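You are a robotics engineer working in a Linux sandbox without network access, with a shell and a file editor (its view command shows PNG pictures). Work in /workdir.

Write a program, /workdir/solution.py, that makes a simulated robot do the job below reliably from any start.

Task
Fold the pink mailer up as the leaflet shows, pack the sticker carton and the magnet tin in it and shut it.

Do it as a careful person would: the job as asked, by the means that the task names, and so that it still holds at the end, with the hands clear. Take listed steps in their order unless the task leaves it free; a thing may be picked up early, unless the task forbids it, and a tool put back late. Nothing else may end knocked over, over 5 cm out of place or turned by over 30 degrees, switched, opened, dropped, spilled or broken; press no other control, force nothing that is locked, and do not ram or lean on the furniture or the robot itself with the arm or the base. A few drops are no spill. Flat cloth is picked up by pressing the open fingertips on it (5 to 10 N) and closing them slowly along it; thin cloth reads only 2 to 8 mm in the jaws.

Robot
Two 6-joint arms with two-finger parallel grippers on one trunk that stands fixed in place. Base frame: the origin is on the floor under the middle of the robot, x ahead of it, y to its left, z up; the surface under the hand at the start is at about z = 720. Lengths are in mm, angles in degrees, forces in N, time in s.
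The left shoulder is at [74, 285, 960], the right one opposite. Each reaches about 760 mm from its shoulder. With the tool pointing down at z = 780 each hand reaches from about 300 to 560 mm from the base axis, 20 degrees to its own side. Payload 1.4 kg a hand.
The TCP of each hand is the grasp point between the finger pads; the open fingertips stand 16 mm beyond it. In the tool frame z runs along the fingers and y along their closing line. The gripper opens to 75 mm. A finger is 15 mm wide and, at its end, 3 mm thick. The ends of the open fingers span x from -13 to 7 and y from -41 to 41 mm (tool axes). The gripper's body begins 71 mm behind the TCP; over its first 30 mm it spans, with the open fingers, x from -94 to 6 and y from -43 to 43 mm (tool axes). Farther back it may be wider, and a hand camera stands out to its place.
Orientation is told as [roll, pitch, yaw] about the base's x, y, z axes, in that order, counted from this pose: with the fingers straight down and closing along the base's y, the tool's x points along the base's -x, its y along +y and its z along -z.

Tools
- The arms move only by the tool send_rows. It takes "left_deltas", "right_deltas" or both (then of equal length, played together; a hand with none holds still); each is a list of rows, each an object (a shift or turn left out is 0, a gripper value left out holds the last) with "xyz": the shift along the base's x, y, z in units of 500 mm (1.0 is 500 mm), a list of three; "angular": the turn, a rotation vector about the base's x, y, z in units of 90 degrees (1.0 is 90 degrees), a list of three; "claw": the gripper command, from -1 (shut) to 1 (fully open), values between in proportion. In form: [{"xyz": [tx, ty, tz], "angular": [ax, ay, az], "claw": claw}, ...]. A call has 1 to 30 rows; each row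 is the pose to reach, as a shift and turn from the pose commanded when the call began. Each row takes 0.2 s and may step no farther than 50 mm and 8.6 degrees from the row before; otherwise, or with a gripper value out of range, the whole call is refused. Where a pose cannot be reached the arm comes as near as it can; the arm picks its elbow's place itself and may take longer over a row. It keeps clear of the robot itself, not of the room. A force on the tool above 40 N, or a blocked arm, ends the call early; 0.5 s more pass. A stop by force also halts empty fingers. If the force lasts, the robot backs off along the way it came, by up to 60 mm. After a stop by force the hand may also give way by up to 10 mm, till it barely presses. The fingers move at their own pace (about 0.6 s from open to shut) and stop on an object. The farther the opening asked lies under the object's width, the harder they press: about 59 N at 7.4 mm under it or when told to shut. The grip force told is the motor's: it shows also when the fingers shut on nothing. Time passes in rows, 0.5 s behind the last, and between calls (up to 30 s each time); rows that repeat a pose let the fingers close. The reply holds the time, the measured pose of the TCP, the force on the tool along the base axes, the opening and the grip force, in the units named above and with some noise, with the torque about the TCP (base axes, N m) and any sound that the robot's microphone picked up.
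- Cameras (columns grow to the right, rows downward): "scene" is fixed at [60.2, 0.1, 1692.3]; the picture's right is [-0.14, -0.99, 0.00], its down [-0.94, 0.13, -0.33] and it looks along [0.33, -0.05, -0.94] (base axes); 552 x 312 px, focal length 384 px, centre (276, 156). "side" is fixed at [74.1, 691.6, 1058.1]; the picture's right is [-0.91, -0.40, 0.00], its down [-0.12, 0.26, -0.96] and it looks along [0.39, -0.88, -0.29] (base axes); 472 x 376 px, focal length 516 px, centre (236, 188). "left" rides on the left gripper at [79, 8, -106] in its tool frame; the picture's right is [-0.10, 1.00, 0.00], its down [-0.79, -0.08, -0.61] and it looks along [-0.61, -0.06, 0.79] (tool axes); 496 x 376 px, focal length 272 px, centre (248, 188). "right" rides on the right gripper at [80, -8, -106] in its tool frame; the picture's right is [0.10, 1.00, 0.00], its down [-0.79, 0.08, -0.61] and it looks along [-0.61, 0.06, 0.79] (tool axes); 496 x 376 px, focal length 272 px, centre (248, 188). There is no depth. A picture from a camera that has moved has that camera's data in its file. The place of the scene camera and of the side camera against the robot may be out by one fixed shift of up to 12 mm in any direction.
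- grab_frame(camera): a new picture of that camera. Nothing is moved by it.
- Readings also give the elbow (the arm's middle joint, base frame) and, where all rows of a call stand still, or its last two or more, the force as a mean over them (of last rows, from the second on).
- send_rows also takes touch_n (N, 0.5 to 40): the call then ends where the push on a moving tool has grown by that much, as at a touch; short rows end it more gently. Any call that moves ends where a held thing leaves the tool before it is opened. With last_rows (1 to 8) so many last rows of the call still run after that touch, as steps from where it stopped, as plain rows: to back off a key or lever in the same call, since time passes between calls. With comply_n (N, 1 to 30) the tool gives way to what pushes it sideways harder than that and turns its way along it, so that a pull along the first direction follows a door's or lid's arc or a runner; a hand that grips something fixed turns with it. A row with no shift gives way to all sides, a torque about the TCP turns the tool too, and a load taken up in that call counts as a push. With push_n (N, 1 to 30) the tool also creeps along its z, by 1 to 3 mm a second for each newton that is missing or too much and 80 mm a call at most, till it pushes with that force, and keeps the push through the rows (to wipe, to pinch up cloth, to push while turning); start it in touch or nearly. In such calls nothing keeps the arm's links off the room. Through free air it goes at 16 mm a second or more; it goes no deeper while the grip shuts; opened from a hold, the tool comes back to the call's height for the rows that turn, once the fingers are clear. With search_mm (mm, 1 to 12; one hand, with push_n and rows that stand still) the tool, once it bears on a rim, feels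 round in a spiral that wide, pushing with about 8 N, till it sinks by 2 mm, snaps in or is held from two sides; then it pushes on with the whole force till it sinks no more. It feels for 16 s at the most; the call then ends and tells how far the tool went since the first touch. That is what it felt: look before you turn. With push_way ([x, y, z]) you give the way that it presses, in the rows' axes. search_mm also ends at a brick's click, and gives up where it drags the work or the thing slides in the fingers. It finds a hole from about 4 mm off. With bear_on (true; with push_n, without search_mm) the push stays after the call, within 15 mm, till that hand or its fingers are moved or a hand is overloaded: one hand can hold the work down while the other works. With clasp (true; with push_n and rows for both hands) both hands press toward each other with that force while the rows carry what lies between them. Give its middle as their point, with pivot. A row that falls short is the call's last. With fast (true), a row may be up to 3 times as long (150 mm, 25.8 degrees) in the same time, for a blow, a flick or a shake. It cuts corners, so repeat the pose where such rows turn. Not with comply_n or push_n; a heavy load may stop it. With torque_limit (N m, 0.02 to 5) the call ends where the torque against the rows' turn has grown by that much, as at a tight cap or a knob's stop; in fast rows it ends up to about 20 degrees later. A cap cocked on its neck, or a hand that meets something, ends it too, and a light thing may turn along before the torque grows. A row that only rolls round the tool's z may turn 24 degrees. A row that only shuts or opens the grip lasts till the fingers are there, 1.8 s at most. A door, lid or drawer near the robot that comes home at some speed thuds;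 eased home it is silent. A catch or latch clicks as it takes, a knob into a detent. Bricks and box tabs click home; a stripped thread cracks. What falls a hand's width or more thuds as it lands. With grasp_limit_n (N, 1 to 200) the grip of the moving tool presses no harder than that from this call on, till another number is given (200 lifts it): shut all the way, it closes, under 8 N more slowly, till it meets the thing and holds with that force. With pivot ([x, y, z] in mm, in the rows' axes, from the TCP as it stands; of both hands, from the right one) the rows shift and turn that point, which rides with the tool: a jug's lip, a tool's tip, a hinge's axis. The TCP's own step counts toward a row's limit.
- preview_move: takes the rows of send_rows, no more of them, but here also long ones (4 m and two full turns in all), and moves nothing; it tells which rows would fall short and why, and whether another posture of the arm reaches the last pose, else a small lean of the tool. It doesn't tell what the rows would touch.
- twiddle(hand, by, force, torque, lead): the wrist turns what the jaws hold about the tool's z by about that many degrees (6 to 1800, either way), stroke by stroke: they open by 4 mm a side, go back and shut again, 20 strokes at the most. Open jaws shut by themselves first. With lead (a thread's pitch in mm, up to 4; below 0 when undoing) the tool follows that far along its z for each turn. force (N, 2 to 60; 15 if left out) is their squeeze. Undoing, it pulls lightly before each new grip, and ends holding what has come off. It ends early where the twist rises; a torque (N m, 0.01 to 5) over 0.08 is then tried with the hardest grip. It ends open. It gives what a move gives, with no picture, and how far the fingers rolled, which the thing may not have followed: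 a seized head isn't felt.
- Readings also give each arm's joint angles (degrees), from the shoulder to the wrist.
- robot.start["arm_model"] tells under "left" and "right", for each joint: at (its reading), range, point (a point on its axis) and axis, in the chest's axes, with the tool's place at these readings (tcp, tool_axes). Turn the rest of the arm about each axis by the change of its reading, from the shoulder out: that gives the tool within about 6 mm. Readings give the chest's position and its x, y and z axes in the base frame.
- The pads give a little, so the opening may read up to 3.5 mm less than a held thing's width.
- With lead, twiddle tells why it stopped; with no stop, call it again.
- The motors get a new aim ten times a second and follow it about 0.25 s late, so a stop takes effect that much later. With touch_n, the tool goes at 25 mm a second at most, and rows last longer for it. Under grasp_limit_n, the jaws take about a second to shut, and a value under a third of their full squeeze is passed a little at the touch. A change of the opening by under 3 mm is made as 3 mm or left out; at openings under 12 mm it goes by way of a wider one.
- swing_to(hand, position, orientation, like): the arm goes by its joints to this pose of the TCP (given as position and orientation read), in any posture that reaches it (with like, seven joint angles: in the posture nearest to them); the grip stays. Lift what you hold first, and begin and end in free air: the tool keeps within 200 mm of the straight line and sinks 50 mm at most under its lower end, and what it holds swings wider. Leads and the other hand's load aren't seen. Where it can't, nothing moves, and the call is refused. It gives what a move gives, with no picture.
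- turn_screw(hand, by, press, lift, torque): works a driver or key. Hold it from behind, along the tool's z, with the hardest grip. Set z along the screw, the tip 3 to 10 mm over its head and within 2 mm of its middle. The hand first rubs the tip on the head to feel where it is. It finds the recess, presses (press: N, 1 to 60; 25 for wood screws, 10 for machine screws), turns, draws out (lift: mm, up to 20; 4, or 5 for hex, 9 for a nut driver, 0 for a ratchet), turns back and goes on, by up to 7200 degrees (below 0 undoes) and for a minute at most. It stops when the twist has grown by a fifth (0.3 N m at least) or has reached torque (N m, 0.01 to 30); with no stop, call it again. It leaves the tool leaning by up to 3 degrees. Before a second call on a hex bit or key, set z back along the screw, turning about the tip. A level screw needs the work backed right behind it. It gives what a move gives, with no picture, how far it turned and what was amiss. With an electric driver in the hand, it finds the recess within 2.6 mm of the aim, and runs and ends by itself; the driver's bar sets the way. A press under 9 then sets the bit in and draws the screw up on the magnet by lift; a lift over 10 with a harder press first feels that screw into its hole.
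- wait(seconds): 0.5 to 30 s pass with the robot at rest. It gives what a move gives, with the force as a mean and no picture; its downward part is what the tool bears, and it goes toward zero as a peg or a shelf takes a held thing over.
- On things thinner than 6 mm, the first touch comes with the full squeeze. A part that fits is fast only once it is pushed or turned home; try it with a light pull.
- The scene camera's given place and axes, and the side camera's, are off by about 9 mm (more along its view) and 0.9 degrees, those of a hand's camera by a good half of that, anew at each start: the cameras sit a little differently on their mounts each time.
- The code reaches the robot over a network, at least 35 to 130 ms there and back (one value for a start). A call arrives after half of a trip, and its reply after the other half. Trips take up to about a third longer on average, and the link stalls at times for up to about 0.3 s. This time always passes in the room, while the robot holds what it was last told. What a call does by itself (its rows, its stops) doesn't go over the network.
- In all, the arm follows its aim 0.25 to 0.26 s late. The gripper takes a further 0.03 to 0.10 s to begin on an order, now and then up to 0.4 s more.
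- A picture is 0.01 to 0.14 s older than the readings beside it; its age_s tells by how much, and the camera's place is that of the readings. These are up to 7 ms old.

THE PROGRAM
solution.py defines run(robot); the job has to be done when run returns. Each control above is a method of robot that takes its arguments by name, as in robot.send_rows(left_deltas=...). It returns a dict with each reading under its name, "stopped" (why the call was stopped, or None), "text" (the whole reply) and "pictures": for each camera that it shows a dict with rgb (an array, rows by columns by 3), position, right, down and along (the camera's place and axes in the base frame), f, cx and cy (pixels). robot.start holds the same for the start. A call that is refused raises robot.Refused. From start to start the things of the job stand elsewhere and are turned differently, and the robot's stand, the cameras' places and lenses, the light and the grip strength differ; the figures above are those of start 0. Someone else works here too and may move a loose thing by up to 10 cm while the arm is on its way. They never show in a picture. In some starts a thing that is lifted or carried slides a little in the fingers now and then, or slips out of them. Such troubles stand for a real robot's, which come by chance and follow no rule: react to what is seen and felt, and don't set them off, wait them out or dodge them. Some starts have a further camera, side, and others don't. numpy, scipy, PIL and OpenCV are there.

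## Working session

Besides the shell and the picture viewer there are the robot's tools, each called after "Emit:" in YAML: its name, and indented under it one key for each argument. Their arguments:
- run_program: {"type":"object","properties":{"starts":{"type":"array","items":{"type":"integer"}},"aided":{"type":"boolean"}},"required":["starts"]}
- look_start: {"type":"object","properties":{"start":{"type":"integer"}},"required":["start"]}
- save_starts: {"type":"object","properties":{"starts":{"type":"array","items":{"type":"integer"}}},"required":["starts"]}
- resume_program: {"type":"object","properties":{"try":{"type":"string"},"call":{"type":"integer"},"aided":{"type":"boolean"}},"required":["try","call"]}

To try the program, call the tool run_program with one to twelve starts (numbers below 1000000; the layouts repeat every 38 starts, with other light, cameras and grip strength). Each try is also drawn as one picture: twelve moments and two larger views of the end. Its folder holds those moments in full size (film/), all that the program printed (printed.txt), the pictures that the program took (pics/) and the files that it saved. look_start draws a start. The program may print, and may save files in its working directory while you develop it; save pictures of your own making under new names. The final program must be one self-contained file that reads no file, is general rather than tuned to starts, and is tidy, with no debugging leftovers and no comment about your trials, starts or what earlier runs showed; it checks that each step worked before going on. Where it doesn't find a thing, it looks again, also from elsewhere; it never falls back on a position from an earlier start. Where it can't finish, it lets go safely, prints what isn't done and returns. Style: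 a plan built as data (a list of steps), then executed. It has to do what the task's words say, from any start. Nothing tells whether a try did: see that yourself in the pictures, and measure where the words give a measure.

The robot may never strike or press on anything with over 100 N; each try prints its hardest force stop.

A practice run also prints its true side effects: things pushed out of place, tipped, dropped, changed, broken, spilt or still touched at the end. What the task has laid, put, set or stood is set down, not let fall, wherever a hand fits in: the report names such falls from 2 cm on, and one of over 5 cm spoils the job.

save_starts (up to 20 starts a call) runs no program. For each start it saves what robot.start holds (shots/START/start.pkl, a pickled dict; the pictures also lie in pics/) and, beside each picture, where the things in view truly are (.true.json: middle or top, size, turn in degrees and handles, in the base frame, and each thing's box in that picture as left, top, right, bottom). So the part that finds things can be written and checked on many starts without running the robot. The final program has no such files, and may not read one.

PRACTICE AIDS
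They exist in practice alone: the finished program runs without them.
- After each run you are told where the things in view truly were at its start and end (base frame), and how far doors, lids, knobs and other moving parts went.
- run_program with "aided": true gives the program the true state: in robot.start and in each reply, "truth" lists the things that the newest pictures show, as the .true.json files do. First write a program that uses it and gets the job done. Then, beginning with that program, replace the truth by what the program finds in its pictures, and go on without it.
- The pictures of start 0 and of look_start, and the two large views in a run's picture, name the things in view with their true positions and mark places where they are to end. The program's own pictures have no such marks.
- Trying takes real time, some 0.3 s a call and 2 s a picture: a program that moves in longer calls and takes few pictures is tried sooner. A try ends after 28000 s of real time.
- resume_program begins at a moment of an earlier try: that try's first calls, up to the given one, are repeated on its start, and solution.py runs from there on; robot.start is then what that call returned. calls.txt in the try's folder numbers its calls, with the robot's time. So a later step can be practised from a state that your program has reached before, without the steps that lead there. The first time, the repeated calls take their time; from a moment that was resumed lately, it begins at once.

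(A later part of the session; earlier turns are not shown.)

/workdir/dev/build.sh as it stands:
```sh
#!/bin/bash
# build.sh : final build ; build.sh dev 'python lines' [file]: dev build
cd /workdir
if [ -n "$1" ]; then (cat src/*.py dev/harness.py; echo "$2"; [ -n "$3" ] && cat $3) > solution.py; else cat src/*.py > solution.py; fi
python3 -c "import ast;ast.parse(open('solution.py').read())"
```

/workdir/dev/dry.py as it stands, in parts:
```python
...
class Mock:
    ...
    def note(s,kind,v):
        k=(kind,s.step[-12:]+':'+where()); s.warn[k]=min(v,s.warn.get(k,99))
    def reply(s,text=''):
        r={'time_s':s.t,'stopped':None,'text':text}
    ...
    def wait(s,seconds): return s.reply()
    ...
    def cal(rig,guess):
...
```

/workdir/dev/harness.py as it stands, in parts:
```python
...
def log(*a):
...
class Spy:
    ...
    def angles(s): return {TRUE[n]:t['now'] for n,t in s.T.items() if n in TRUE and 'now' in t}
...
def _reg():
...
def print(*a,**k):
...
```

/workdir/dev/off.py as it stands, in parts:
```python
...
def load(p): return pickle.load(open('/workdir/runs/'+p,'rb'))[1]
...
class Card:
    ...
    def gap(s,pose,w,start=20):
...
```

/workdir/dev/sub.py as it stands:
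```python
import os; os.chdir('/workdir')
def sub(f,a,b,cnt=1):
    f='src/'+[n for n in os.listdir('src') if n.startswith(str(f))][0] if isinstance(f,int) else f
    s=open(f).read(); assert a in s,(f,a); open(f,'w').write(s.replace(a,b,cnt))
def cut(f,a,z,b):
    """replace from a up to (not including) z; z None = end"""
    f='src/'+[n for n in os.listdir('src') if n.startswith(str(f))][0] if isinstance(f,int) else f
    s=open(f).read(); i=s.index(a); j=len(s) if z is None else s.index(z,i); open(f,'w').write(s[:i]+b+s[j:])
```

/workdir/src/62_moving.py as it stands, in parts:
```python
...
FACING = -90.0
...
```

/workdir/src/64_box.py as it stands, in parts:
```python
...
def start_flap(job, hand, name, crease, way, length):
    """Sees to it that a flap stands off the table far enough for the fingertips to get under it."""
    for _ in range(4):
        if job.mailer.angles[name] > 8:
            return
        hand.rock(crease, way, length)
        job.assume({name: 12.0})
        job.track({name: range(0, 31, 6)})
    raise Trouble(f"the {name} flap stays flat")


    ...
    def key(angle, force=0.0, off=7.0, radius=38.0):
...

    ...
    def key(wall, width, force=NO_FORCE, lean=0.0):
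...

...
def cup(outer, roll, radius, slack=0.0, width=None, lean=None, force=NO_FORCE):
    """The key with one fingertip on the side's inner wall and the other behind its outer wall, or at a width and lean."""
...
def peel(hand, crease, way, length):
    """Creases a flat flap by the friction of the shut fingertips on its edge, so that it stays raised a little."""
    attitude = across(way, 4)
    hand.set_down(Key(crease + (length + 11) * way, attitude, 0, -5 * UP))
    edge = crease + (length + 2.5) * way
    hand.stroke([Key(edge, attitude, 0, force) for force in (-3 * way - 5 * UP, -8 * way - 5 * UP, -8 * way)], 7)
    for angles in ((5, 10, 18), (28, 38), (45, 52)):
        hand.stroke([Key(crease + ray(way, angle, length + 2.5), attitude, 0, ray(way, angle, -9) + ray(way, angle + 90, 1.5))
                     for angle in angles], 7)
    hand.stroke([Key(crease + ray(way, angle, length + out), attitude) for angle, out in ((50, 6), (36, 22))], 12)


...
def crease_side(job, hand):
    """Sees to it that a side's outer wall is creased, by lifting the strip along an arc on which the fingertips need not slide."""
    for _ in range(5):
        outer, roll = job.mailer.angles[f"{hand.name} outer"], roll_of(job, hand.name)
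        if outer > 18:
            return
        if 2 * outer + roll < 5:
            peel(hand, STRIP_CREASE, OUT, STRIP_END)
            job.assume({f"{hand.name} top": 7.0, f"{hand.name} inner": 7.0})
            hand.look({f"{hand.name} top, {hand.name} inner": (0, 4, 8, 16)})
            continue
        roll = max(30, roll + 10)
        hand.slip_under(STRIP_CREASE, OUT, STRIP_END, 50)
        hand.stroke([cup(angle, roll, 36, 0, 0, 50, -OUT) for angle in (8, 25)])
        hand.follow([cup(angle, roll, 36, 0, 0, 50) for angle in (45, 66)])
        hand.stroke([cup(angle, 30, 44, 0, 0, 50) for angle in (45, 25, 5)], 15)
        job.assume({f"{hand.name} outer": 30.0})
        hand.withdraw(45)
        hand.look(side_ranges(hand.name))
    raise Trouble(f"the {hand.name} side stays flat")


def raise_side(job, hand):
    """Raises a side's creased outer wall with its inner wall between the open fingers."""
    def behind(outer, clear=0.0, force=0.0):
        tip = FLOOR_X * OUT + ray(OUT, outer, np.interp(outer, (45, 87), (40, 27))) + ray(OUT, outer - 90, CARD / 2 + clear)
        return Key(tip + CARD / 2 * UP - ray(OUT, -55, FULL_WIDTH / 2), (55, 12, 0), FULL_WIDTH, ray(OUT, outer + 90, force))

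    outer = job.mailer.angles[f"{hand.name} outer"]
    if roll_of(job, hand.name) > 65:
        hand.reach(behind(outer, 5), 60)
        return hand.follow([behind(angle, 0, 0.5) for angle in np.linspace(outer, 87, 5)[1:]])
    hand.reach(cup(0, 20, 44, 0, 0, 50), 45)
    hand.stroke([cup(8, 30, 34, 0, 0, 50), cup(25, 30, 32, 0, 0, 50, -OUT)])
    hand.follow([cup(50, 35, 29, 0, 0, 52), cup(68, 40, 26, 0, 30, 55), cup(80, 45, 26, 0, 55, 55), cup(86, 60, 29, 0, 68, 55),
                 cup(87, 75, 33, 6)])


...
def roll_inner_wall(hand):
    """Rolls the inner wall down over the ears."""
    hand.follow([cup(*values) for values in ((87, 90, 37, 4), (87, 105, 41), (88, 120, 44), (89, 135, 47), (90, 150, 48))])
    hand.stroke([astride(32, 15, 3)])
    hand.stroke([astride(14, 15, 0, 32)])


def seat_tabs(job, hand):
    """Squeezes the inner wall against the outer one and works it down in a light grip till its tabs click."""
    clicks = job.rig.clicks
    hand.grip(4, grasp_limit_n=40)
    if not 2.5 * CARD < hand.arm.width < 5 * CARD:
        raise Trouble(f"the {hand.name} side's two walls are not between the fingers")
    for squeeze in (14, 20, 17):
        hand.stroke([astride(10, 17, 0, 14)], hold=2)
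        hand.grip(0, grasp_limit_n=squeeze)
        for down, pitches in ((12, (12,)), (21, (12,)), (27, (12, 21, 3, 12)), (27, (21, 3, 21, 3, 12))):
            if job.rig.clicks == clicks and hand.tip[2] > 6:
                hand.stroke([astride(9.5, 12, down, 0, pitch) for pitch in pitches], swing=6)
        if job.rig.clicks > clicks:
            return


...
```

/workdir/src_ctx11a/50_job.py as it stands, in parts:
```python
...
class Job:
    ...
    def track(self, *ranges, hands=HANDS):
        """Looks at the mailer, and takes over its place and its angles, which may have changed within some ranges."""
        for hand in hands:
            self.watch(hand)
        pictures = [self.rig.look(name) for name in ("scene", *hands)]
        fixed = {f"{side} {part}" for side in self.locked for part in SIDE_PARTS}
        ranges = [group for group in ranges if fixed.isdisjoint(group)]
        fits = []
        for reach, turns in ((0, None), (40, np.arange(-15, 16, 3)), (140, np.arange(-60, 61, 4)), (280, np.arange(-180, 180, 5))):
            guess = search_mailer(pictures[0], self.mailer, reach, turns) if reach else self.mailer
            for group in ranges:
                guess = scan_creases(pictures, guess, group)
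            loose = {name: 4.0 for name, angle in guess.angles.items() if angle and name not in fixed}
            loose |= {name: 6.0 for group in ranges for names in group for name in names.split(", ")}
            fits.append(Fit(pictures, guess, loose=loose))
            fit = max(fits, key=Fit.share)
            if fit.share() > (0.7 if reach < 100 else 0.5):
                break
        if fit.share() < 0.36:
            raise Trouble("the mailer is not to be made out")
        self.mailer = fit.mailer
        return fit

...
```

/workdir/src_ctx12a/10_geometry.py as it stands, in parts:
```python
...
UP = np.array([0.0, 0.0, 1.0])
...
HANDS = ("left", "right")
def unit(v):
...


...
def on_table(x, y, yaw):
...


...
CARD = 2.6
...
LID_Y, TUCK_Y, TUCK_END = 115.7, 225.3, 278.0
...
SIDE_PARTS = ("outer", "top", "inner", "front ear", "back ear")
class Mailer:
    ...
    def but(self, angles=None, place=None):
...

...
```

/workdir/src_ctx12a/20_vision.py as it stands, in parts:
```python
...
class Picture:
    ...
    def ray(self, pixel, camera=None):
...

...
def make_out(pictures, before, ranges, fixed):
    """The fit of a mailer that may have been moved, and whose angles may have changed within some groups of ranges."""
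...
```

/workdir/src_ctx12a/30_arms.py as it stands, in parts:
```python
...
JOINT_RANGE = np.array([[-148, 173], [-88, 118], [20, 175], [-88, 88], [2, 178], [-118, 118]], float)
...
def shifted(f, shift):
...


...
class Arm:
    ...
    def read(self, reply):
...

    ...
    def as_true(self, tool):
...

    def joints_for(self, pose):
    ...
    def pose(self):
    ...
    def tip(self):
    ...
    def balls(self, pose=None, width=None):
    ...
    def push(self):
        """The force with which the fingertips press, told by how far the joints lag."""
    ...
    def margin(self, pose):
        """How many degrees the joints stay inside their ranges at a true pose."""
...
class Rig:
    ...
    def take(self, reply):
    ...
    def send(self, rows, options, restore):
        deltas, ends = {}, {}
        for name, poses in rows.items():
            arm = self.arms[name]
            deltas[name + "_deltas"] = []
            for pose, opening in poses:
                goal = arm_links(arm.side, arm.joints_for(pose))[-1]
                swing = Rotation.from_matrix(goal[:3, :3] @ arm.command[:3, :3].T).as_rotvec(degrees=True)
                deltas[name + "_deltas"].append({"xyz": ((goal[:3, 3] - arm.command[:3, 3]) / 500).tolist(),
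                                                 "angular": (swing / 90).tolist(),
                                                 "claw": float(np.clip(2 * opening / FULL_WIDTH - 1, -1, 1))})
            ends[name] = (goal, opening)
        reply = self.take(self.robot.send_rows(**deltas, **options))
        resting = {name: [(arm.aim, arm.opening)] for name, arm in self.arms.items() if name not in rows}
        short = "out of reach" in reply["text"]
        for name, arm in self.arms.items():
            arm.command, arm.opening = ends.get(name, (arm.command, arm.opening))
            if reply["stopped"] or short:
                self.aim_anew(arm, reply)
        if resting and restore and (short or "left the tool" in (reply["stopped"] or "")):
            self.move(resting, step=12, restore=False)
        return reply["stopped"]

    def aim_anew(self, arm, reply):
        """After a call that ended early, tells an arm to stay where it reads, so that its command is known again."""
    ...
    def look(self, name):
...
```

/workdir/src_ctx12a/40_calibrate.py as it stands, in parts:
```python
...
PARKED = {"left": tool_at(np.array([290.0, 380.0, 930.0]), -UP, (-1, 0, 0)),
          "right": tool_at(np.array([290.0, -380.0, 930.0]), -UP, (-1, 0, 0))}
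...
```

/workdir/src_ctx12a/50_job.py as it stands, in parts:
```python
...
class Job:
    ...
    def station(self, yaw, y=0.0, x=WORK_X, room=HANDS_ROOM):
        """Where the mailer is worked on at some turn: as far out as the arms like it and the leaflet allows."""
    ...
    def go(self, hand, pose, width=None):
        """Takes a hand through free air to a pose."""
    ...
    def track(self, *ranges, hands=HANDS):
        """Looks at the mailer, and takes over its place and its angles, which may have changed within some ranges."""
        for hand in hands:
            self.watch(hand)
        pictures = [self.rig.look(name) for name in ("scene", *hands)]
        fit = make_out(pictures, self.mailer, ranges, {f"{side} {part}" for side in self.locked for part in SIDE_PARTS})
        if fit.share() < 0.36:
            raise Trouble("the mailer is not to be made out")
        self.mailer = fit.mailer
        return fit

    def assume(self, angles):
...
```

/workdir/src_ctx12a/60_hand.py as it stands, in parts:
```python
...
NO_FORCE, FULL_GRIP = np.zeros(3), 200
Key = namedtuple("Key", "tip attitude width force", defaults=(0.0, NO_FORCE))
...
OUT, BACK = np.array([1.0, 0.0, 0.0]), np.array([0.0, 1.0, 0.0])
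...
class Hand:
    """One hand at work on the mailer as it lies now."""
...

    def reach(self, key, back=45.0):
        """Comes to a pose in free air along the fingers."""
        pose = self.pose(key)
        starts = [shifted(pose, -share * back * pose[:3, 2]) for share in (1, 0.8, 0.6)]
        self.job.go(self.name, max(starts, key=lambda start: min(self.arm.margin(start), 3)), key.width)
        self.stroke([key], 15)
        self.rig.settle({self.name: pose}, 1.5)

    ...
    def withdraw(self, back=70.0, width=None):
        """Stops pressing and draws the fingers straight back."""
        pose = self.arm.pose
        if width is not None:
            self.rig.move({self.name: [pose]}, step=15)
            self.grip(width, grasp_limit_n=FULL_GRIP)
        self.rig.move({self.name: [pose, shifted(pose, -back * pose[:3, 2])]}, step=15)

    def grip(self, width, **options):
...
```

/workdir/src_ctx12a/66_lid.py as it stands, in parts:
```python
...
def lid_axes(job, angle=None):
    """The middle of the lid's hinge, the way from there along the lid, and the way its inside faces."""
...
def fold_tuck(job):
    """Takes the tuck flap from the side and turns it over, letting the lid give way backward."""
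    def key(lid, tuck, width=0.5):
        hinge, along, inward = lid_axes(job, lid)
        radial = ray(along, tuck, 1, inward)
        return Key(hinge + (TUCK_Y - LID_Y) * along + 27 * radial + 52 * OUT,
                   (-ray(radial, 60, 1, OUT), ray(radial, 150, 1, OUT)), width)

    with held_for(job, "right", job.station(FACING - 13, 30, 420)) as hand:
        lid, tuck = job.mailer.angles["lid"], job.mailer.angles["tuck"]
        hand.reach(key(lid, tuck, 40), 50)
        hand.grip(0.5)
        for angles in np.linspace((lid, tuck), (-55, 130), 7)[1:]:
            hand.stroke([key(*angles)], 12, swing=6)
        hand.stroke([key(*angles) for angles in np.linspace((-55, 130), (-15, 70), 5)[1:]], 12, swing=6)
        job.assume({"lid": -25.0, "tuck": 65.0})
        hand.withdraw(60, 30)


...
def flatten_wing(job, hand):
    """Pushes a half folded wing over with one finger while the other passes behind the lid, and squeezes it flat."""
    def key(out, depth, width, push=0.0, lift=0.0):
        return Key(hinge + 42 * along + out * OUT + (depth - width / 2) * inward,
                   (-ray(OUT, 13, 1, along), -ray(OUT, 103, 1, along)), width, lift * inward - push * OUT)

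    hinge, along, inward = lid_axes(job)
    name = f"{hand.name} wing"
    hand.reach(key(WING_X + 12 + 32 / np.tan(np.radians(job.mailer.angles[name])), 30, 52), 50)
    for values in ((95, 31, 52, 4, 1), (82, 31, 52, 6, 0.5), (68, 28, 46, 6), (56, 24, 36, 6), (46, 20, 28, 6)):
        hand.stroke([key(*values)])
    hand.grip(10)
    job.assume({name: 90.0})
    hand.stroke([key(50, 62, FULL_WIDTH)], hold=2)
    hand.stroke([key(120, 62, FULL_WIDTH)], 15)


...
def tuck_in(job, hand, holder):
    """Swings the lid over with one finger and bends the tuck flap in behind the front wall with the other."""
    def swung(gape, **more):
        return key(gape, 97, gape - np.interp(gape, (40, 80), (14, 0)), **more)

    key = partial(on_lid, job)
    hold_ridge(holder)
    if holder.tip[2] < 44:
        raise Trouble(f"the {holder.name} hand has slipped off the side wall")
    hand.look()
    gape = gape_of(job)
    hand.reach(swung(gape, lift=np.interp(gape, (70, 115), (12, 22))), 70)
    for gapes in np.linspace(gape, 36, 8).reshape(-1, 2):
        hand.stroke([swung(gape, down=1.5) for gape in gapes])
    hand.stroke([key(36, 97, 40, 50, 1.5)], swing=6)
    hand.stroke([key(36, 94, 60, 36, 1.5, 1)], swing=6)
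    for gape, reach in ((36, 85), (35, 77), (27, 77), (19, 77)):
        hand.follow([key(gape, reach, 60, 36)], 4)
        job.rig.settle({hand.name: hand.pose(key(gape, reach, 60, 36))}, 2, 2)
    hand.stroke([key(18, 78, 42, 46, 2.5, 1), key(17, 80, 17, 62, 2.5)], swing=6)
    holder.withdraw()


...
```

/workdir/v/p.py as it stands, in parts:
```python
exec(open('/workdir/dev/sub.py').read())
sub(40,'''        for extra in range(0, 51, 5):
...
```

```bash
cd /workdir; cat > /tmp/m.py <<'EOF'
import re,glob,sys,pickle,types
src=''.join(open(f).read() for f in sorted(glob.glob('/workdir/src/*.py'))); m=types.ModuleType('<run_path>'); exec(src,m.__dict__); sys.modules['<run_path>']=m; globals().update({k:v for k,v in m.__dict__.items() if not k.startswith('__')})
np.set_printoptions(suppress=True,precision=0,linewidth=200)
for d in sorted(glob.glob('/workdir/runs/075_start*')):
    L=open(d+'/log.txt').read(); k=re.search(r'checkpoint (\d+) step 14',L)
    if not k: continue
    job=pickle.load(open(d+'/ck_%04d.pkl'%int(k[1]),'rb'))[4]
    n=re.search(r'\[(\d+)\] LOOK',L[k.end():])[1]; job.mailer=pickle.load(open(d+'/look_%04d.pkl'%int(n),'rb'))['got']
    h=Hand(job,'left'); key=Key(np.array([88, 3, 57]), (54, 10, 0), 12); k2=key._replace(tip=key.tip + ray(OUT, 36, 18))
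    p=h.pose(k2); a=h.arm
    print(d[-7:],a.joints_for(p),'m %.0f'%a.margin(p),'back',a.joints_for(shifted(p,-40*p[:3,2])),'back70 %.0f'%a.margin(shifted(h.pose(key),-70*p[:3,2])),a.offsets)
EOF
python3 /tmp/m.py; sed -n '/^def make_out/,/^def [a-z]/p' src/20_vision.py;  sed -n '/def rescan/,/^    def [a-z]/p' src/20_vision.py
```

```text
start12 [ 11.  64.  61.  59.  37. -15.] m 29 back [  7.  66.  54.  71.  37. -21.] back70 14 [-0.  0.  0.  4. -0. -1.]
start21 [ 12.  69.  52.  67.  40. -16.] m 21 back [  8.  71.  43.  79.  41. -22.] back70 5 [-1.  1.  0.  1. -3. -2.]
start24 [ 11.  67.  58.  62.  35. -19.] m 26 back [  7.  68.  50.  73.  36. -25.] back70 12 [0. 0. 2. 2. 1. 2.]
start25 [ 12.  67.  57.  63.  38. -16.] m 25 back [  8.  68.  49.  74.  39. -22.] back70 11 [-0.  0. -0.  2. -2.  0.]
start26 [ 11.  66.  59.  62.  37. -18.] m 26 back [  8.  68.  51.  73.  38. -25.] back70 12 [-0.  0. -0.  3. -0.  2.]
start29 [ 13.  63.  64.  56.  39. -17.] m 32 back [  9.  64.  57.  67.  40. -23.] back70 18 [-0.  0. -0.  5. -3.  3.]
start30 [ 11.  70.  52.  68.  36. -14.] m 20 back [  7.  72.  42.  80.  37. -20.] back70 4 [ 0.  0.  1. -1.  0. -3.]
start32 [ 11.  78.  36.  80.  36. -20.] m 8 back None back70 -90 [-0. -0.  0. -4.  1.  3.]
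start34 [ 11.  69.  53.  67.  35. -18.] m 21 back [  7.  71.  44.  79.  35. -24.] back70 6 [0. 0. 0. 1. 2. 1.]
start35 [ 12.  67.  57.  63.  39. -15.] m 25 back [  9.  68.  49.  74.  39. -21.] back70 11 [-0.  0. -0.  2. -2. -0.]
start37 [ 12.  65.  62.  58.  38. -13.] m 30 back [  9.  65.  55.  69.  39. -20.] back70 16 [-0.  0.  1.  3. -2. -2.]
def make_out(pictures, before, ranges, fixed):
    """The fit of a mailer that may have been moved, and whose angles may have changed within some groups of ranges."""
    def fitted(guess):
        loose = {name: 4.0 for name, angle in guess.angles.items() if angle and name not in fixed}
        return Fit(pictures, guess, loose=loose | {name: 6.0 for group in ranges for name in ", ".join(group).split(", ")})

    ranges, fits = [group for group in ranges if fixed.isdisjoint(group)], []
    for reach, turns in ((0, None), (40, np.arange(-15, 16, 3)), (140, np.arange(-60, 61, 4)), (280, np.arange(-180, 180, 5))):
        guess = search_mailer(pictures[0], before, reach, turns) if reach else before
        for group in ranges:
            guess = scan_creases(pictures, guess, group)
        fits.append(fitted(guess))
        fit = max(fits, key=Fit.share)
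        if fit.share() > (0.7 if reach < 100 else 0.5):
            break
    guess = fit.rescan(ranges, before)
    return fit if guess.angles == fit.mailer.angles else fitted(guess)


# A finger's sections, from its tip back: tool z, least and most tool x, thickness.
FINGER = np.array([(16, -5, 6.5, 2.5), (-4, -22, 6.5, 5), (-24, -38, 6.5, 12), (-40, -56, 6.5, 20), (-60, -92, 6.5, 28)])
GRIPPER_BODY = np.array([(x, y, z) for x in (-94, 7) for y in (-65, 65) for z in (-60, -72)], float)


def finger_section(section, side, width):
    def rescan(self, ranges, before):
        """The mailer with the angles at which its edges show best: as fitted, as before, or anywhere in a lone flap's range."""
        def score(mailer, names):
            frames, total = np.array(list(mailer.frames().values())), 0.0
            for picture, camera, bar, evidence in zip(self.pictures, self.cameras, self.bars, evidences):
                offset, strength = find_steps(picture, *visible_rim(picture, camera, frames)[2:], 3)
                total += (2 * (strength > bar) * np.exp(-offset ** 2 / 8) - 1).sum()
                total += 0.05 * cv2.sumElems(evidence * picture.covered(mailer.outlines(), camera))[0]
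            return total - 0.15 * sum(abs(mailer.angles[name] - before.angles[name]) for name in names)

        best, evidences = self.mailer, [picture.evidence() for picture in self.pictures]
        for group in ranges:
            names = ", ".join(group).split(", ")
            choices = [{}, {name: before.angles[name] for name in names}]
            if len(names) == 1:
                choices += [{names[0]: angle} for angle in np.arange(min(group[names[0]]), max(group[names[0]]) + 1, 6.0)]
            best = max(map(best.but, choices), key=partial(score, names=names))
        return best


def make_out(pictures, before, ranges, fixed):
    """The fit of a mailer that may have been moved, and whose angles may have changed within some groups of ranges."""
    def fitted(guess):
```

```bash
cd /workdir; cat dev/dry.py; cat src/40_calibrate.py | head -70
```

```text
"""kinematic dry run of the whole plan on given starts: crashes, reach, row limits, clearances"""
exec(open('/workdir/dev/off.py').read())
import json,traceback,collections
g=m.__dict__; R=Rotation
class Refused(Exception): pass
def where(): return '/'.join(f.name for f in traceback.extract_stack() if f.filename=='<string>' and f.name not in ('look','move','send','stroke','travel','<module>','carry_out','<lambda>','attempt'))
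class Mock:
    Refused=Refused
    def __init__(s,n): s.start=pickle.load(open(f'/workdir/shots/{n}/start.pkl','rb')); s.t=0; s.n=0; s.warn={}
    def note(s,kind,v):
        k=(kind,s.step[-12:]+':'+where()); s.warn[k]=min(v,s.warn.get(k,99))
    def reply(s,text=''):
        r={'time_s':s.t,'stopped':None,'text':text}
        for h in HANDS:
            T=s.P[h]; r[h+'_position']=T[:3,3]; r[h+'_orientation']=R.from_matrix(T[:3,:3]@TOOL_DOWN.T).as_euler('xyz',degrees=True)
            r[h+'_width']=s.W[h]; r[h+'_ft_force']=[0,0,0]; r[h+'_torque']=[0,0,0]; r[h+'_grip_force']=0; r[h+'_joint angles']=[0]*7
        return r
    def send_rows(s,**k):
        s.n+=1; job=s.job; w=where()
        for h in HANDS:
            T0=last=s.C[h]; a=job.arms[h]
            for i,row in enumerate(k.get(h+'_deltas',[])):
                T=frame(R.from_rotvec(np.array(row['angular'])*90,degrees=True).as_matrix()@T0[:3,:3],T0[:3,3]+500*np.array(row['xyz']))
                d,an=apart(last,T)
                if d>50 or an>8.6: raise Refused(f'step {d:.0f} {an:.1f}')
                last=T; s.W[h]=(row['claw']+1)*37.5
                if i%2==0 or i==len(k[h+'_deltas'])-1:
                    p=a.as_true(T); B=a.balls(p,s.W[h])
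                    if beam_gap(B)<0: s.note('beam',beam_gap(B))
                    if a.margin(p)<0: s.note('joint',a.margin(p))
                    if job.leaflet is not None:
                        v=gap(B,balls_at(apply(job.leaflet,LEAFLET_GRID),17))
                        if v<10: s.note('leaflet',v)
                    if 'carry' not in w:
                        for n,pl in s.things.items():
                            v=gap(B,balls_at(apply(pl,THING_GRID),10))
                            if v<5 and n not in job.packed: s.note(n,v)
                    if w.endswith('go') or w.endswith('carry/move'):
                        v=gap(B,balls_at(card_points(job.mailer),3)) if job.mailer else 99
                        if v<-1: s.note('card',v)
            s.P[h]=last; s.C[h]=last
            dz=TABLE_Z+55*('hold_ridge' in w)-apply(a.as_true(last),TIP)[2]
            if dz>0: s.P[h]=shifted(last,(0,0,dz))
            if h+'_deltas' in k and w.endswith('seat_tabs/grip'): s.W[h]=9
            if h+'_deltas' in k and 'carry' in w:
                name=[f.f_locals['name'] for f,_ in traceback.walk_stack(None) if f.f_code.co_name=='carry'][0]
                if s.W[h]<1: s.W[h]=THING_WIDTH[name]; s.things[name]=frame(a.as_true(last)[:3,:3]@TOOL_DOWN,apply(a.as_true(last),TIP)*(1,1,0)+(0,0,720))
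        v=gap(*[a.balls(a.as_true(s.P[h]),s.W[h]) for h,a in job.arms.items()])
        if v<3: s.note('hands',v)
        s.t+=.2*len(k.get('left_deltas') or k.get('right_deltas'))+.5
        return s.reply('heard: click, click' if 'seat_tabs' in w else '')
    def grab_frame(s,camera): s.n+=1; return {'pictures':{camera:s.start['pictures'][camera]}}
    def swing_to(s,**k): return s.reply()
    def wait(s,seconds): return s.reply()
def track(self,*a,hands=HANDS,**k):
    for h in hands: self.watch(h)
Job.track=track; find_leaflet0=find_leaflet
for n in map(int,sys.argv[1:]):
    mock=Mock(n); job=mock.job=Job(mock); mock.P={h:a.command.copy() for h,a in job.arms.items()}; mock.C=dict(mock.P); mock.W={h:a.width for h,a in job.arms.items()}
    T={t['name']:t for t in json.load(open(f'/workdir/shots/{n}/pics/000_scene.true.json'))['things']}
    mock.things={k:on_table(*T[N]['centre'][:2],T[N]['yaw']) for k,N in (('carton','sticker carton'),('tin','magnet tin'))}
    g['spot_thing']=lambda p,name,mid,reach,level=720:(on_table(*mock.things[name][:2,3],yaw_of(mock.things[name])),1.0)
    M=Mailer(on_table(*T['pink mailer']['centre'][:2],T['pink mailer']['yaw']))
    def cal(rig,guess):
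        for name,arm in rig.arms.items():
            V=viewpoints(arm,apply(guess.place,BLANK_MIDDLE))
            if len(V)<4: print('  few views',name,len(V))
            for pose in V+[PARKED[name]]: rig.travel(name,[pose],75)
        return M
    p0=Picture(mock.start['pictures']['scene']); [hide_balls(p0,a.balls()) for a in job.arms.values()]; LF=find_leaflet0(p0,M); g['find_leaflet']=lambda *a:LF
    g['calibrate']=cal; g['find_blank']=lambda p:M
    try:
        for step in PLAN:
            mock.step=step.name
            if not carry_out(job,step): print('  FAILED',step.name); break
        let_go(job)
    except Exception: print(traceback.format_exc()[-700:])
    print(n,'t=%.0f calls %d'%(mock.t,mock.n),'x',job.station(0)[0,3].round(),job.station(-90)[0,3].round(),'; '.join(f'{k[0]} {k[1]} {v:.0f}' for k,v in mock.warn.items()))

# ---------------------------------------------------------------- calibration

BLANK_MIDDLE = np.array([0.0, 60.0, CARD])
PARKED = {"left": tool_at(np.array([290.0, 380.0, 930.0]), -UP, (-1, 0, 0)),
          "right": tool_at(np.array([290.0, -380.0, 930.0]), -UP, (-1, 0, 0))}


def viewpoints(arm, target):
    """Poses of different lean and roll from which the hand's camera looks at a point."""
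    heading = np.degrees(np.arctan2(target[1] - 300 * arm.side, target[0] - 60))
    poses = []
    for lean, sway, roll in ((10, 0, 0), (5, 20, 55), (25, 20, -10), (25, -20, 10), (5, -20, -55)):
        for stretch, extra in itertools.product((1, 3), range(0, 51, 5)):
            rotation = spin(2, heading) @ spin(1, -lean - extra) @ spin(0, sway) @ TOOL_DOWN @ spin(2, roll)
            camera = target - rotation @ unit([-0.33, 0, 0.94]) * (270 + stretch * extra)
            pose = frame(rotation, camera - rotation @ arm.mount[:3, 3])
            if arm.margin(pose) > 10 and pose[0, 3] > 240 and beam_gap(arm.balls(pose)) > 15:
                poses.append(pose)
                break
    return poses


def fit_arms(rig, views, tips, place):
    """Fits joint offsets, camera mounts and the blank's place to outline and fingertip sightings."""
    mounts = {name: arm.mount for name, arm in rig.arms.items()}
    spread = np.array([0.35, 0.35, 0.4, 2.5, 2.5, 2.5, 0.35, 0.35, 0.35, 4, 4, 4, 4, 4, 2.5])
    marks = FINGERTIP_MARK * [[1, -1, 1], [1, 1, 1]]

    def adopt(x):
        for k, (name, arm) in enumerate(rig.arms.items()):
            part = x[15 * k:15 * k + 15] * spread
            arm.offsets, arm.mount, arm.shift = part[:6], mounts[name] @ twist(part[6:12]), np.zeros(3)
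            usual = shifted(PARKED[name], (30, -180 * arm.side, 0))
            arm.shift = part[12:] - (arm.as_true(usual) - usual)[:3, 3]
        return place @ twist([0, 0, x[30], x[31], x[32], 0])

    def misfit(x):
        blank = adopt(x)
        errors = [x[:30]]
        for name, reading, picture, points, pixels in views:
            camera = rig.arms[name].as_true(reading) @ rig.arms[name].mount
            errors.append((picture.project(apply(blank, points), camera) - pixels).ravel() / 1.5)
        for name, (picture, pixels) in tips.items():
            errors.append((picture.project(marks, rig.arms[name].mount) - pixels).ravel() / 0.5)
        return np.concatenate(errors)

    return adopt(least_squares(misfit, least_squares(misfit, np.zeros(33)).x, loss="soft_l1").x)


def find_blank(picture):
    fit = Fit([picture], search_mailer(picture, Mailer(on_table(400, -50, 0)), 360, np.arange(0, 360, 5), 6), radii=(5, 3, 2))
    if fit.share() < 0.5 or fit.found.sum() < 120:
        raise Trouble("the blank is not to be seen")
    return fit.mailer


def sight_blank(picture, guess):
    """The camera's place from which the flat blank looks as in a picture, or None; it may be some degrees off."""
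    picture.slack = (4.0, 20.0)
    rough = search_mailer(picture, guess, 70, np.arange(-9, 10, 3))
    fits = []
    for start, radii in ((rough, (16, 12, 8, 5, 3, 2)), (rough, (28, 20, 12, 8, 5, 3, 2)), (guess, (28, 20, 12, 8, 5, 3, 2))):
        fits.append(Fit([picture], start, (8.0, 3.0), radii=radii))
        if fits[-1].share() > 0.6:
            break
    fit = max(fits, key=Fit.share)
    return fit if fit.share() > 0.5 and fit.found.sum() > 75 else None
```

```bash
cd /workdir; cp -r src src_ctx13a; cat > /tmp/e3.py <<'EOF'
exec(open('dev/sub.py').read())
sub(64,'''    hand.grip(4, grasp_limit_n=40)
''','''    for limit in (40, FULL_GRIP):
        if hand.arm.width > 4 * CARD:
            hand.grip(4, grasp_limit_n=limit)
''')
sub(66,'if holder.tip[2] < 44:','if holder.push[2] > -12:')
sub(64,'''            job.assume({f"{hand.name} top": 7.0, f"{hand.name} inner": 7.0})
            hand.look({f"{hand.name} top, {hand.name} inner": (0, 4, 8, 16)})
            continue
''','''            job.assume({f"{hand.name} top": 4.0, f"{hand.name} inner": 8.0})
''')
sub(64,'for _ in range(5):\n        outer, roll','for _ in range(4):\n        outer, roll')
sub(64,'((5, 10, 18), (28, 38), (45, 52))','((5, 10, 18), (28, 38), (43, 48))')
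sub(64,'((50, 6), (36, 22))','((46, 6), (34, 22))')
sub(64,'''cup(80, 45, 26, 0, 55, 55), cup(86, 60, 29, 0, 68, 55),
                 cup(87, 75, 33, 6)])''','''cup(80, 45, 23, 0, 55, 55), cup(86, 60, 21, 0, 64, 55),
                 cup(87, 75, 25, 6)])''')
sub(64,'((87, 90, 37, 4), (87, 105, 41), (88, 120, 44),','((87, 90, 31, 4), (87, 105, 37), (88, 120, 43),')
sub(50,'''        fit = make_out(pictures, self.mailer, ranges, {f"{side} {part}" for side in self.locked for part in SIDE_PARTS})
''','''        fixed = {f"{side} {part}" for side in self.locked for part in SIDE_PARTS}
        fixed |= {"front", "back"} if self.locked == set(HANDS) else set()
        fit = make_out(pictures, self.mailer.but(dict.fromkeys(fixed, 90.0)), ranges, fixed)
''')
sub(20,'''    ranges, fits = [group for group in ranges if fixed.isdisjoint(group)], []
''','''    ranges = [{names: span for names, span in group.items() if fixed.isdisjoint(names.split(", "))} for group in ranges]
    ranges, fits = [group for group in ranges if group], []
''')
sub(30,'''            if reply["stopped"] or short:
                self.aim_anew(arm, reply)
        if resting and restore and (short or "left the tool" in (reply["stopped"] or "")):''','''            if reply["stopped"] or (short and name in rows):
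                self.aim_anew(arm, reply)
        if resting and restore and "left the tool" in (reply["stopped"] or ""):''')
sub(66,'''WING_X + 12 + 32 / np.tan(np.radians(job.mailer.angles[name])), 30, 52), 50)
    for values in ((95, 31, 52, 4, 1), (82, 31, 52, 6, 0.5), (68, 28, 46, 6),''','''WING_X + 12 + 32 / np.tan(np.radians(min(job.mailer.angles[name], 58))), 28, 52), 50)
    for values in ((95, 29, 52, 4, 1), (82, 30, 52, 6, 0.5), (68, 28, 46, 6),''')
sub(60,'''        pose = self.pose(key)
        starts = [shifted(pose, -share * back * pose[:3, 2]) for share in (1, 0.8, 0.6)]
        self.job.go(self.name, max(starts, key=lambda start: min(self.arm.margin(start), 3)), key.width)
''','''        pose = self.pose(key)
        self.job.go(self.name, self.drawn_back(pose, back), key.width)
''')
sub(60,'''    def reach(self, key, back=45.0):''','''    def drawn_back(self, pose, back):
        """A pose drawn back along the fingers, less far or upward where the arm's reach ends."""
        ways = [-share * back * way for way in (pose[:3, 2], unit(pose[:3, 2] - 0.6 * UP)) for share in (1, 0.8, 0.6)]
        return max((shifted(pose, way) for way in ways), key=lambda drawn: min(self.arm.margin(drawn), 3))

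    def reach(self, key, back=45.0):''')
sub(60,'[pose, shifted(pose, -back * pose[:3, 2])]','[pose, self.drawn_back(pose, back)]')
sub('dev/dry.py','''    def cal(rig,guess):
''','''    def cal(rig,guess):
        for name,arm in rig.arms.items():
            arm.offsets=np.array(eval(os.environ.get('OFF','[0]*6')),float); u=shifted(PARKED[name],(30,-180*arm.side,0)); arm.shift=np.array(eval(os.environ.get('SH','[0]*3')),float)-(arm.as_true(u)-u)[:3,3]
''')
sub('dev/dry.py','import json,','import os,json,')
sub('dev/dry.py',"if a.margin(p)<0: s.note('joint',a.margin(p))","if a.margin(p)<2.5: s.note('joint%d'%np.argmin(np.minimum(a.joints_for(p)-JOINT_RANGE[:,0],JOINT_RANGE[:,1]-a.joints_for(p))),a.margin(p))")
EOF
python3 /tmp/e3.py; dev/build.sh dev 'CHEAT=False'; cat dev/off.py; for o in "0,0,0,-6,0,0" "0,0,0,7,0,0" ; do (echo OFF $o $(OFF=$o timeout 500 python3 dev/dry.py 32 2>&1 | cut -c1-1500) ) & done; wait; for o in "0,0,0,0,5,5" "0,0,0,0,-5,-5" ; do (echo OFF $o $(OFF=$o timeout 500 python3 dev/dry.py 32 2>&1 | cut -c1-1500) ) & done; wait
```

```text
import glob,sys,types,pickle
src=''.join(open(f).read() for f in sorted(glob.glob('/workdir/src/*.py')))
m=types.ModuleType('<run_path>'); exec(src,m.__dict__); sys.modules['<run_path>']=m; globals().update({k:v for k,v in m.__dict__.items() if not k.startswith('__')})
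np.set_printoptions(suppress=True,linewidth=200,precision=1)
def load(p): return pickle.load(open('/workdir/runs/'+p,'rb'))[1]
def hand_pts(w,start=20):
    P=[]
    for z in np.arange(16-start,-61,-6.):
        x0,x1,t=[np.interp(-z,-FINGER[:,0],FINGER[:,k]) for k in (1,2,3)]
        for x in np.linspace(x0,x1,max(2,int((x1-x0)/10))):
            for s in (-1,1): P+=[(x,s*(w/2+t),z,0),(x,s*w/2,z,0)]
    for z in (-62,-71):
        for x in np.linspace(-94,6,9): P+=[(x,s*y,z,0) for s in(-1,1) for y in (0,20,43)]
    return np.vstack([P,HAND_BALLS])
def fine_card(mailer,skip=()):
    g=np.array([(x,y,CARD/2) for x in np.arange(-216,217,5.) for y in np.arange(-114,280,5.)]); p=panel_at(g[:,:2]).astype(int)-1
    g=np.vstack([g,RIM_POINT+CARD/2*UP]); p=np.concatenate([p,RIM_PANEL]); k=(p>=0)&~np.isin(p,[NAMES.index(n) for n in skip])
    return placed(np.array(list(mailer.frames().values())),p[k],g[k]),p[k]
from scipy.spatial import cKDTree
class Card:
    def __init__(s,mailer,skip=()): pts,s.p=fine_card(mailer,skip); s.t=cKDTree(pts)
    def gap(s,pose,w,start=20):
        h=hand_pts(w,start); P=apply(pose,h[:,:3]); d,i=s.t.query(P); d=d-h[:,3]-1.3; k=d.argmin(); tb=(P[:,2]-h[:,3]).min()-TABLE_Z
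        return (d[k],NAMES[s.p[i[k]]]) if d[k]<tb else (tb,'table')
def box_tool(place,s,tip,lean,pitch,roll=0):
    t=np.tan(np.radians([lean,pitch])); r=np.radians(roll)
    return place@tool_at(np.array(tip)*(s,1,1),(-s*t[0],t[1],-1),np.array([s*np.sin(r),-np.cos(r),0]))
OFF 0,0,0,-6,0,0 Trying to fold the tuck flap: the right hand cannot reach Trying to fold the tuck flap: the right hand cannot reach Trying to fold the tuck flap: the right hand cannot reach Trying to fold the tuck flap: the right hand cannot reach Trying to fold the tuck flap: the right hand cannot reach FAILED fold the tuck flap 32 t=715 calls 446 x 408.0 408.0 card he tuck flap:let_go -16
OFF 0,0,0,7,0,0 32 t=797 calls 503 x 408.0 408.0 joint3 he tuck flap:fold_tuck -1
OFF 0,0,0,0,-5,-5 32 t=802 calls 503 x 408.0 408.0
OFF 0,0,0,0,5,5 32 t=802 calls 503 x 408.0 408.0
```

```bash
cd /workdir; cat > /tmp/m2.py <<'EOF'
exec(open('/workdir/dev/off.py').read())
import re
seen={}
for d in sorted(glob.glob('/workdir/runs/0[67][0-9]_start*')):
    if int(d.split('/')[3][:3])<67: continue
    c=sorted(glob.glob(d+'/ck_*.pkl'))
    if len(c)<2: continue
    job=pickle.load(open(c[1],'rb'))[4]; seen[d.split('start')[1]]=[np.hstack([a.offsets[3:],a.shift]) for a in job.arms.values()]
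A=np.array(list(seen.values())); print(len(A)); 
for k in (0,1): print('mean',A[:,k].mean(0),'sd',A[:,k].std(0),'min',A[:,k].min(0),'max',A[:,k].max(0)); print(np.sort(A[:,k,0]))
EOF
python3 /tmp/m2.py; for o in "0,0,0,-4,0,0" "0,0,0,-5,0,0" ; do (echo OFF $o $(OFF=$o timeout 500 python3 dev/dry.py 32 2>&1 | cut -c1-1500) ) & done; wait
```

```text
38
mean [ 0.8 -0.2  0.4  4.2 -0.  -1.1] sd [2.3 1.5 2.1 9.9 4.2 2.8] min [ -4.   -3.4  -5.1 -17.5  -8.9  -7.2] max [ 6.1  3.   4.  26.9 10.5  4. ]
[-4.  -2.9 -2.7 -2.4 -2.3 -1.8 -1.5 -1.3 -1.1 -0.9 -0.9 -0.9 -0.5 -0.3  0.   0.   0.5  0.6  0.7  0.7  1.   1.1  1.2  1.4  1.9  2.   2.1  2.1  2.3  2.4  2.4  3.4  3.5  3.5  3.9  4.4  4.9  6.1]
mean [-0.2  0.2 -1.1 -0.4  0.7 -0.9] sd [1.8 1.4 1.5 8.7 4.4 2. ] min [ -5.4  -3.5  -4.5 -21.   -7.7  -4.4] max [ 3.1  3.7  2.8 18.4 11.7  3.6]
[-5.4 -3.1 -3.1 -2.6 -2.4 -2.1 -1.9 -1.8 -1.7 -1.4 -1.4 -1.3 -1.3 -0.9 -0.9 -0.7 -0.6 -0.5 -0.5  0.   0.1  0.2  0.4  0.8  0.8  0.8  1.1  1.3  1.3  1.4  1.4  1.4  1.6  1.6  1.7  2.6  3.   3.1]
OFF 0,0,0,-5,0,0 Trying to fold the tuck flap: the right hand cannot reach Trying to fold the tuck flap: the right hand cannot reach Trying to fold the tuck flap: the right hand cannot reach Trying to fold the tuck flap: the right hand cannot reach Trying to fold the tuck flap: the right hand cannot reach FAILED fold the tuck flap 32 t=714 calls 446 x 408.0 408.0 card he tuck flap:let_go -16
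OFF 0,0,0,-4,0,0 32 t=802 calls 503 x 408.0 408.0
```

```bash
cd /workdir; cat > /tmp/m3.py <<'EOF'
exec(open('/workdir/dev/off.py').read())
import re
d='/workdir/runs/075_start32'; L=open(d+'/log.txt').read(); k=re.search(r'checkpoint (\d+) step 10',L)
job=pickle.load(open(d+'/ck_%04d.pkl'%int(k[1]),'rb'))[4]
hand=Hand(job,'right'); arm=hand.arm
def key(lid, tuck, width=0.5,a=60,out=52):
    hinge, along, inward = lid_axes(job, lid)
    radial = ray(along, tuck, 1, inward)
    return Key(hinge + (TUCK_Y - LID_Y) * along + 27 * radial + out * OUT,(-ray(radial, a, 1, OUT), ray(radial, a+90, 1, OUT)), width)
def off(o):
    arm.offsets=np.array([0,0,0,o,0,0.]); arm.shift=np.zeros(3); u=shifted(PARKED['right'],(30,180,0)); arm.shift=-(arm.as_true(u)-u)[:3,3]
job.assume({'back':90.})
def path(lid=-33,tuck=14): return [key(*a) for a in np.vstack([np.linspace((lid, tuck), (-55, 130), 7),np.linspace((-55, 130), (-15, 70), 5)[1:]])]
job.mailer=job.mailer.but(place=on_table(420,30,-103))
for o in (0,):
    off(o)
    for k in path(): print(arm.joints_for(hand.pose(k)))
for x,y,yaw in itertools.product((400,410,420),(10,30,50),(-98,-103,-108)):
    job.mailer=job.mailer.but(place=on_table(x,y,yaw)); r=[]
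    for o in (-6,-3,0,3,6):
        off(o); r.append(min(arm.margin(hand.pose(k)) for l in (-28,-42) for k in path(l)))
    print(x,y,yaw,np.array(r).round())
EOF
python3 /tmp/m3.py
```

```text
[ 12.8  47.2  68.5  38.3  31.7 -38.4]
[ 14.8  37.1  86.8  19.   38.8 -42. ]
[ 17.1  30.2 102.2   0.4  45.9 -47. ]
[ 19.6  26.9 115.3 -18.6  52.9 -53.4]
[ 22.1  28.3 125.6 -39.1  59.3 -61.1]
[ 24.1  35.3 132.  -60.8  64.5 -70.1]
[ 25.4  47.2 133.  -82.1  67.7 -80. ]
[ 26.2  39.3 136.  -74.6  68.  -76.5]
[ 27.2  31.8 138.2 -66.9  68.4 -72.9]
[ 28.4  25.1 139.8 -59.4  68.7 -69.2]
[ 29.7  19.3 140.9 -52.3  69.  -65.4]
400 10 -98 [-90. -90.   4.  -1.  -6.]
400 10 -103 [11.  6.  1. -4. -9.]
400 10 -108 [  8.   3.  -2.  -7. -12.]
400 30 -98 [-90. -90.   5.   0.  -4.]
400 30 -103 [13.  7.  2. -3. -8.]
400 30 -108 [ 10.   5.  -0.  -5. -10.]
400 50 -98 [-90. -90.   7.   2.  -3.]
400 50 -103 [14.  9.  4. -1. -6.]
400 50 -108 [12.  7.  2. -3. -8.]
410 10 -98 [-90. -90. -90.   1.  -4.]
410 10 -103 [11.  8.  3. -2. -7.]
410 10 -108 [ 10.   5.  -0.  -5. -10.]
410 30 -98 [-90. -90. -90.   2.  -3.]
410 30 -103 [13.  9.  4. -1. -6.]
410 30 -108 [12.  7.  1. -4. -8.]
410 50 -98 [-90. -90. -90.   4.  -1.]
410 50 -103 [13. 11.  6.  1. -4.]
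410 50 -108 [13.  8.  3. -2. -6.]
420 10 -98 [-90. -90. -90. -90.  -2.]
420 10 -103 [-90.  10.   5.  -0.  -5.]
420 10 -108 [12.  7.  2. -3. -8.]
420 30 -98 [-90. -90. -90.  -1.  -1.]
420 30 -103 [-90.  11.   6.   1.  -4.]
420 30 -108 [13.  8.  3. -2. -7.]
420 50 -98 [-90. -90. -90.   2.   1.]
420 50 -103 [-90.  12.   7.   2.  -2.]
420 50 -108 [15. 10.  5. -0. -5.]
```

```bash
cd /workdir; python3 - <<'EOF'
exec(open('dev/sub.py').read())
sub(66,'job.station(FACING - 13, 30, 420)','job.station(FACING - 14.5, 45, 412)')
EOF
for o in "0,0,0,-6,0,0" "0,0,0,5,0,0" ; do (echo OFF $o $(OFF=$o timeout 500 python3 dev/dry.py 32 2>&1 | cut -c1-1500) ) & done; wait;  for o in "0,0,0,-5,-3,3" "0,0,0,-5,3,-3" ; do (echo OFF $o $(SH=-5,0,0 OFF=$o timeout 500 python3 dev/dry.py 32 2>&1 | cut -c1-1500) ) & done; wait; for o in "0,0,0,4,-3,3" "0,0,0,4,3,-3" ; do (echo OFF $o $(SH=5,0,0 OFF=$o timeout 500 python3 dev/dry.py 32 2>&1 | cut -c1-1500) ) & done; wait
```

```text
OFF 0,0,0,5,0,0 32 t=799 calls 503 x 408.0 408.0 joint3 he tuck flap:fold_tuck 1
OFF 0,0,0,-6,0,0 Trying to shut the lid: the left hand cannot reach Trying to shut the lid: the left hand cannot reach Trying to shut the lid: the left hand cannot reach Trying to shut the lid: the left hand cannot reach Trying to shut the lid: the left hand cannot reach FAILED shut the lid 32 t=824 calls 518 x 408.0 408.0
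OFF 0,0,0,-5,-3,3 32 t=806 calls 503 x 408.0 408.0 joint3 shut the lid:shut_lid/tuck_in/hold_ridge/reach/go -3; joint3 shut the lid:shut_lid/tuck_in/hold_ridge/reach 2
OFF 0,0,0,-5,3,-3 Trying to shut the lid: the left hand cannot reach Trying to shut the lid: the left hand cannot reach Trying to shut the lid: the left hand cannot reach Trying to shut the lid: the left hand cannot reach Trying to shut the lid: the left hand cannot reach FAILED shut the lid 32 t=823 calls 518 x 408.0 408.0
OFF 0,0,0,4,-3,3 32 t=800 calls 503 x 408.0 408.0 joint3 he tuck flap:fold_tuck 2
OFF 0,0,0,4,3,-3 32 t=798 calls 503 x 408.0 408.0 joint3 he tuck flap:fold_tuck 1
```

```bash
cd /workdir; cat > /tmp/m4.py <<'EOF'
exec(open('/workdir/dev/off.py').read())
import re
d='/workdir/runs/075_start32'; L=open(d+'/log.txt').read(); k=re.search(r'checkpoint (\d+) step 14',L)
job=pickle.load(open(d+'/ck_%04d.pkl'%int(k[1]),'rb'))[4]
H,W=Hand(job,'left'),Hand(job,'right')
def off(arm,o):
    arm.offsets=np.array([0,0,0,o,0,0.]); arm.shift=np.zeros(3); u=shifted(PARKED[arm.name],(30,-180*arm.side,0)); arm.shift=-(arm.as_true(u)-u)[:3,3]
job.assume({'back':90.})
key=partial(on_lid,job)
def swung(gape, **more): return key(gape, 97, gape - np.interp(gape, (40, 80), (14, 0)), **more)
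for x,y,yaw in ((408,-10,-116),(398,-10,-116),(408,-10,-112),(400,10,-116),(400,-30,-116)):
  job.mailer=job.mailer.but(place=on_table(x,y,yaw))
  P=[swung(125,lift=22)]+[swung(g) for g in (110,80,50,36)]+[key(36,97,40,50),key(36,94,60,36),key(35,77,60,36),key(19,77,60,36),key(18,78,42,46),key(17,80,17,62),key(0,82,0,62)]
  r=[]
  for o in (-6,-3,0,3,6):
    off(W.arm,o); r.append(min(W.arm.margin(W.pose(k)) for k in P))
  print(x,y,yaw,'worker',np.array(r).round())
  for lean,pitch in ((54,10),(54,20),(54,30),(50,20)):
    k0=Key(np.array([88, 3, 57]), (lean, pitch, 0), 12); k2=k0._replace(tip=k0.tip + ray(OUT, 36, 18)); r=[]
    for o in (-6,-3,0,3,6):
        off(H.arm,o); r.append(min(H.arm.margin(p) for p in (H.pose(k2),H.drawn_back(H.pose(k2),40))))
    off(H.arm,0); off(W.arm,0); B=H.arm.balls(H.pose(k0),12)
    print('    ',lean,pitch,np.array(r).round(),'gap %.0f'%min(gap(B,W.arm.balls(W.pose(k),k.width)) for k in P))
EOF
python3 /tmp/m4.py
```

```text
408 -10 -116 worker [34. 40. 45. 49. 53.]
     54 10 [-90.   5.   8.  15.  21.] gap 76
     54 20 [15. 21. 27. 32. 33.] gap 76
     54 30 [32. 32. 32. 32. 32.] gap 75
     50 20 [22. 28. 33. 37. 37.] gap 72
398 -10 -116 worker [36. 41. 46. 50. 52.]
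     54 10 [ 3.  5. 12. 18. 24.] gap 76
     54 20 [18. 24. 29. 33. 33.] gap 76
     54 30 [32. 32. 32. 32. 32.] gap 75
     50 20 [25. 30. 35. 37. 37.] gap 72
408 -10 -112 worker [31. 37. 42. 47. 49.]
     54 10 [ 7. 14. 20. 25. 30.] gap 76
     54 20 [27. 32. 33. 33. 33.] gap 76
     54 30 [32. 32. 32. 32. 32.] gap 75
     50 20 [32. 37. 37. 37. 37.] gap 72
400 10 -116 worker [34. 40. 45. 49. 52.]
     54 10 [-2.  3.  8. 14. 20.] gap 76
     54 20 [14. 20. 25. 30. 33.] gap 76
     54 30 [32. 32. 32. 32. 32.] gap 75
     50 20 [21. 26. 31. 36. 37.] gap 72
400 -30 -116 worker [37. 42. 46. 49. 47.]
     54 10 [ 4.  7. 14. 21. 26.] gap 76
     54 20 [21. 27. 33. 33. 33.] gap 76
     54 30 [32. 32. 32. 32. 32.] gap 75
     50 20 [27. 33. 37. 37. 37.] gap 72
```

```bash
cd /workdir; python3 - <<'EOF'
exec(open('dev/sub.py').read())
sub(66,'(54, 10, 0), 12)','(54, 18, 0), 12)')
EOF
cat > /tmp/x.py <<'EOF'
def begin(robot):
    _reg(); k,n,number,T,job=pickle.load(open('/workdir/runs/075_start2/ck_0406.pkl','rb'))
    spy=Spy(robot,450); spy.T=T; job.rig.robot=spy; spy.job=job
    job.mailer=pickle.load(open('/workdir/runs/075_start2/look_0450.pkl','rb'))['got']
    r=job.rig.take(spy.wait(seconds=0.5))
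    for a in job.arms.values(): a.opening=0; job.rig.aim_anew(a,r); a.opening=0
    Hand(job,'right').withdraw()
    return job,8
EOF
dev/build.sh dev 'CHEAT=False; UNTIL=9' /tmp/x.py
```

```text
(no output)
```

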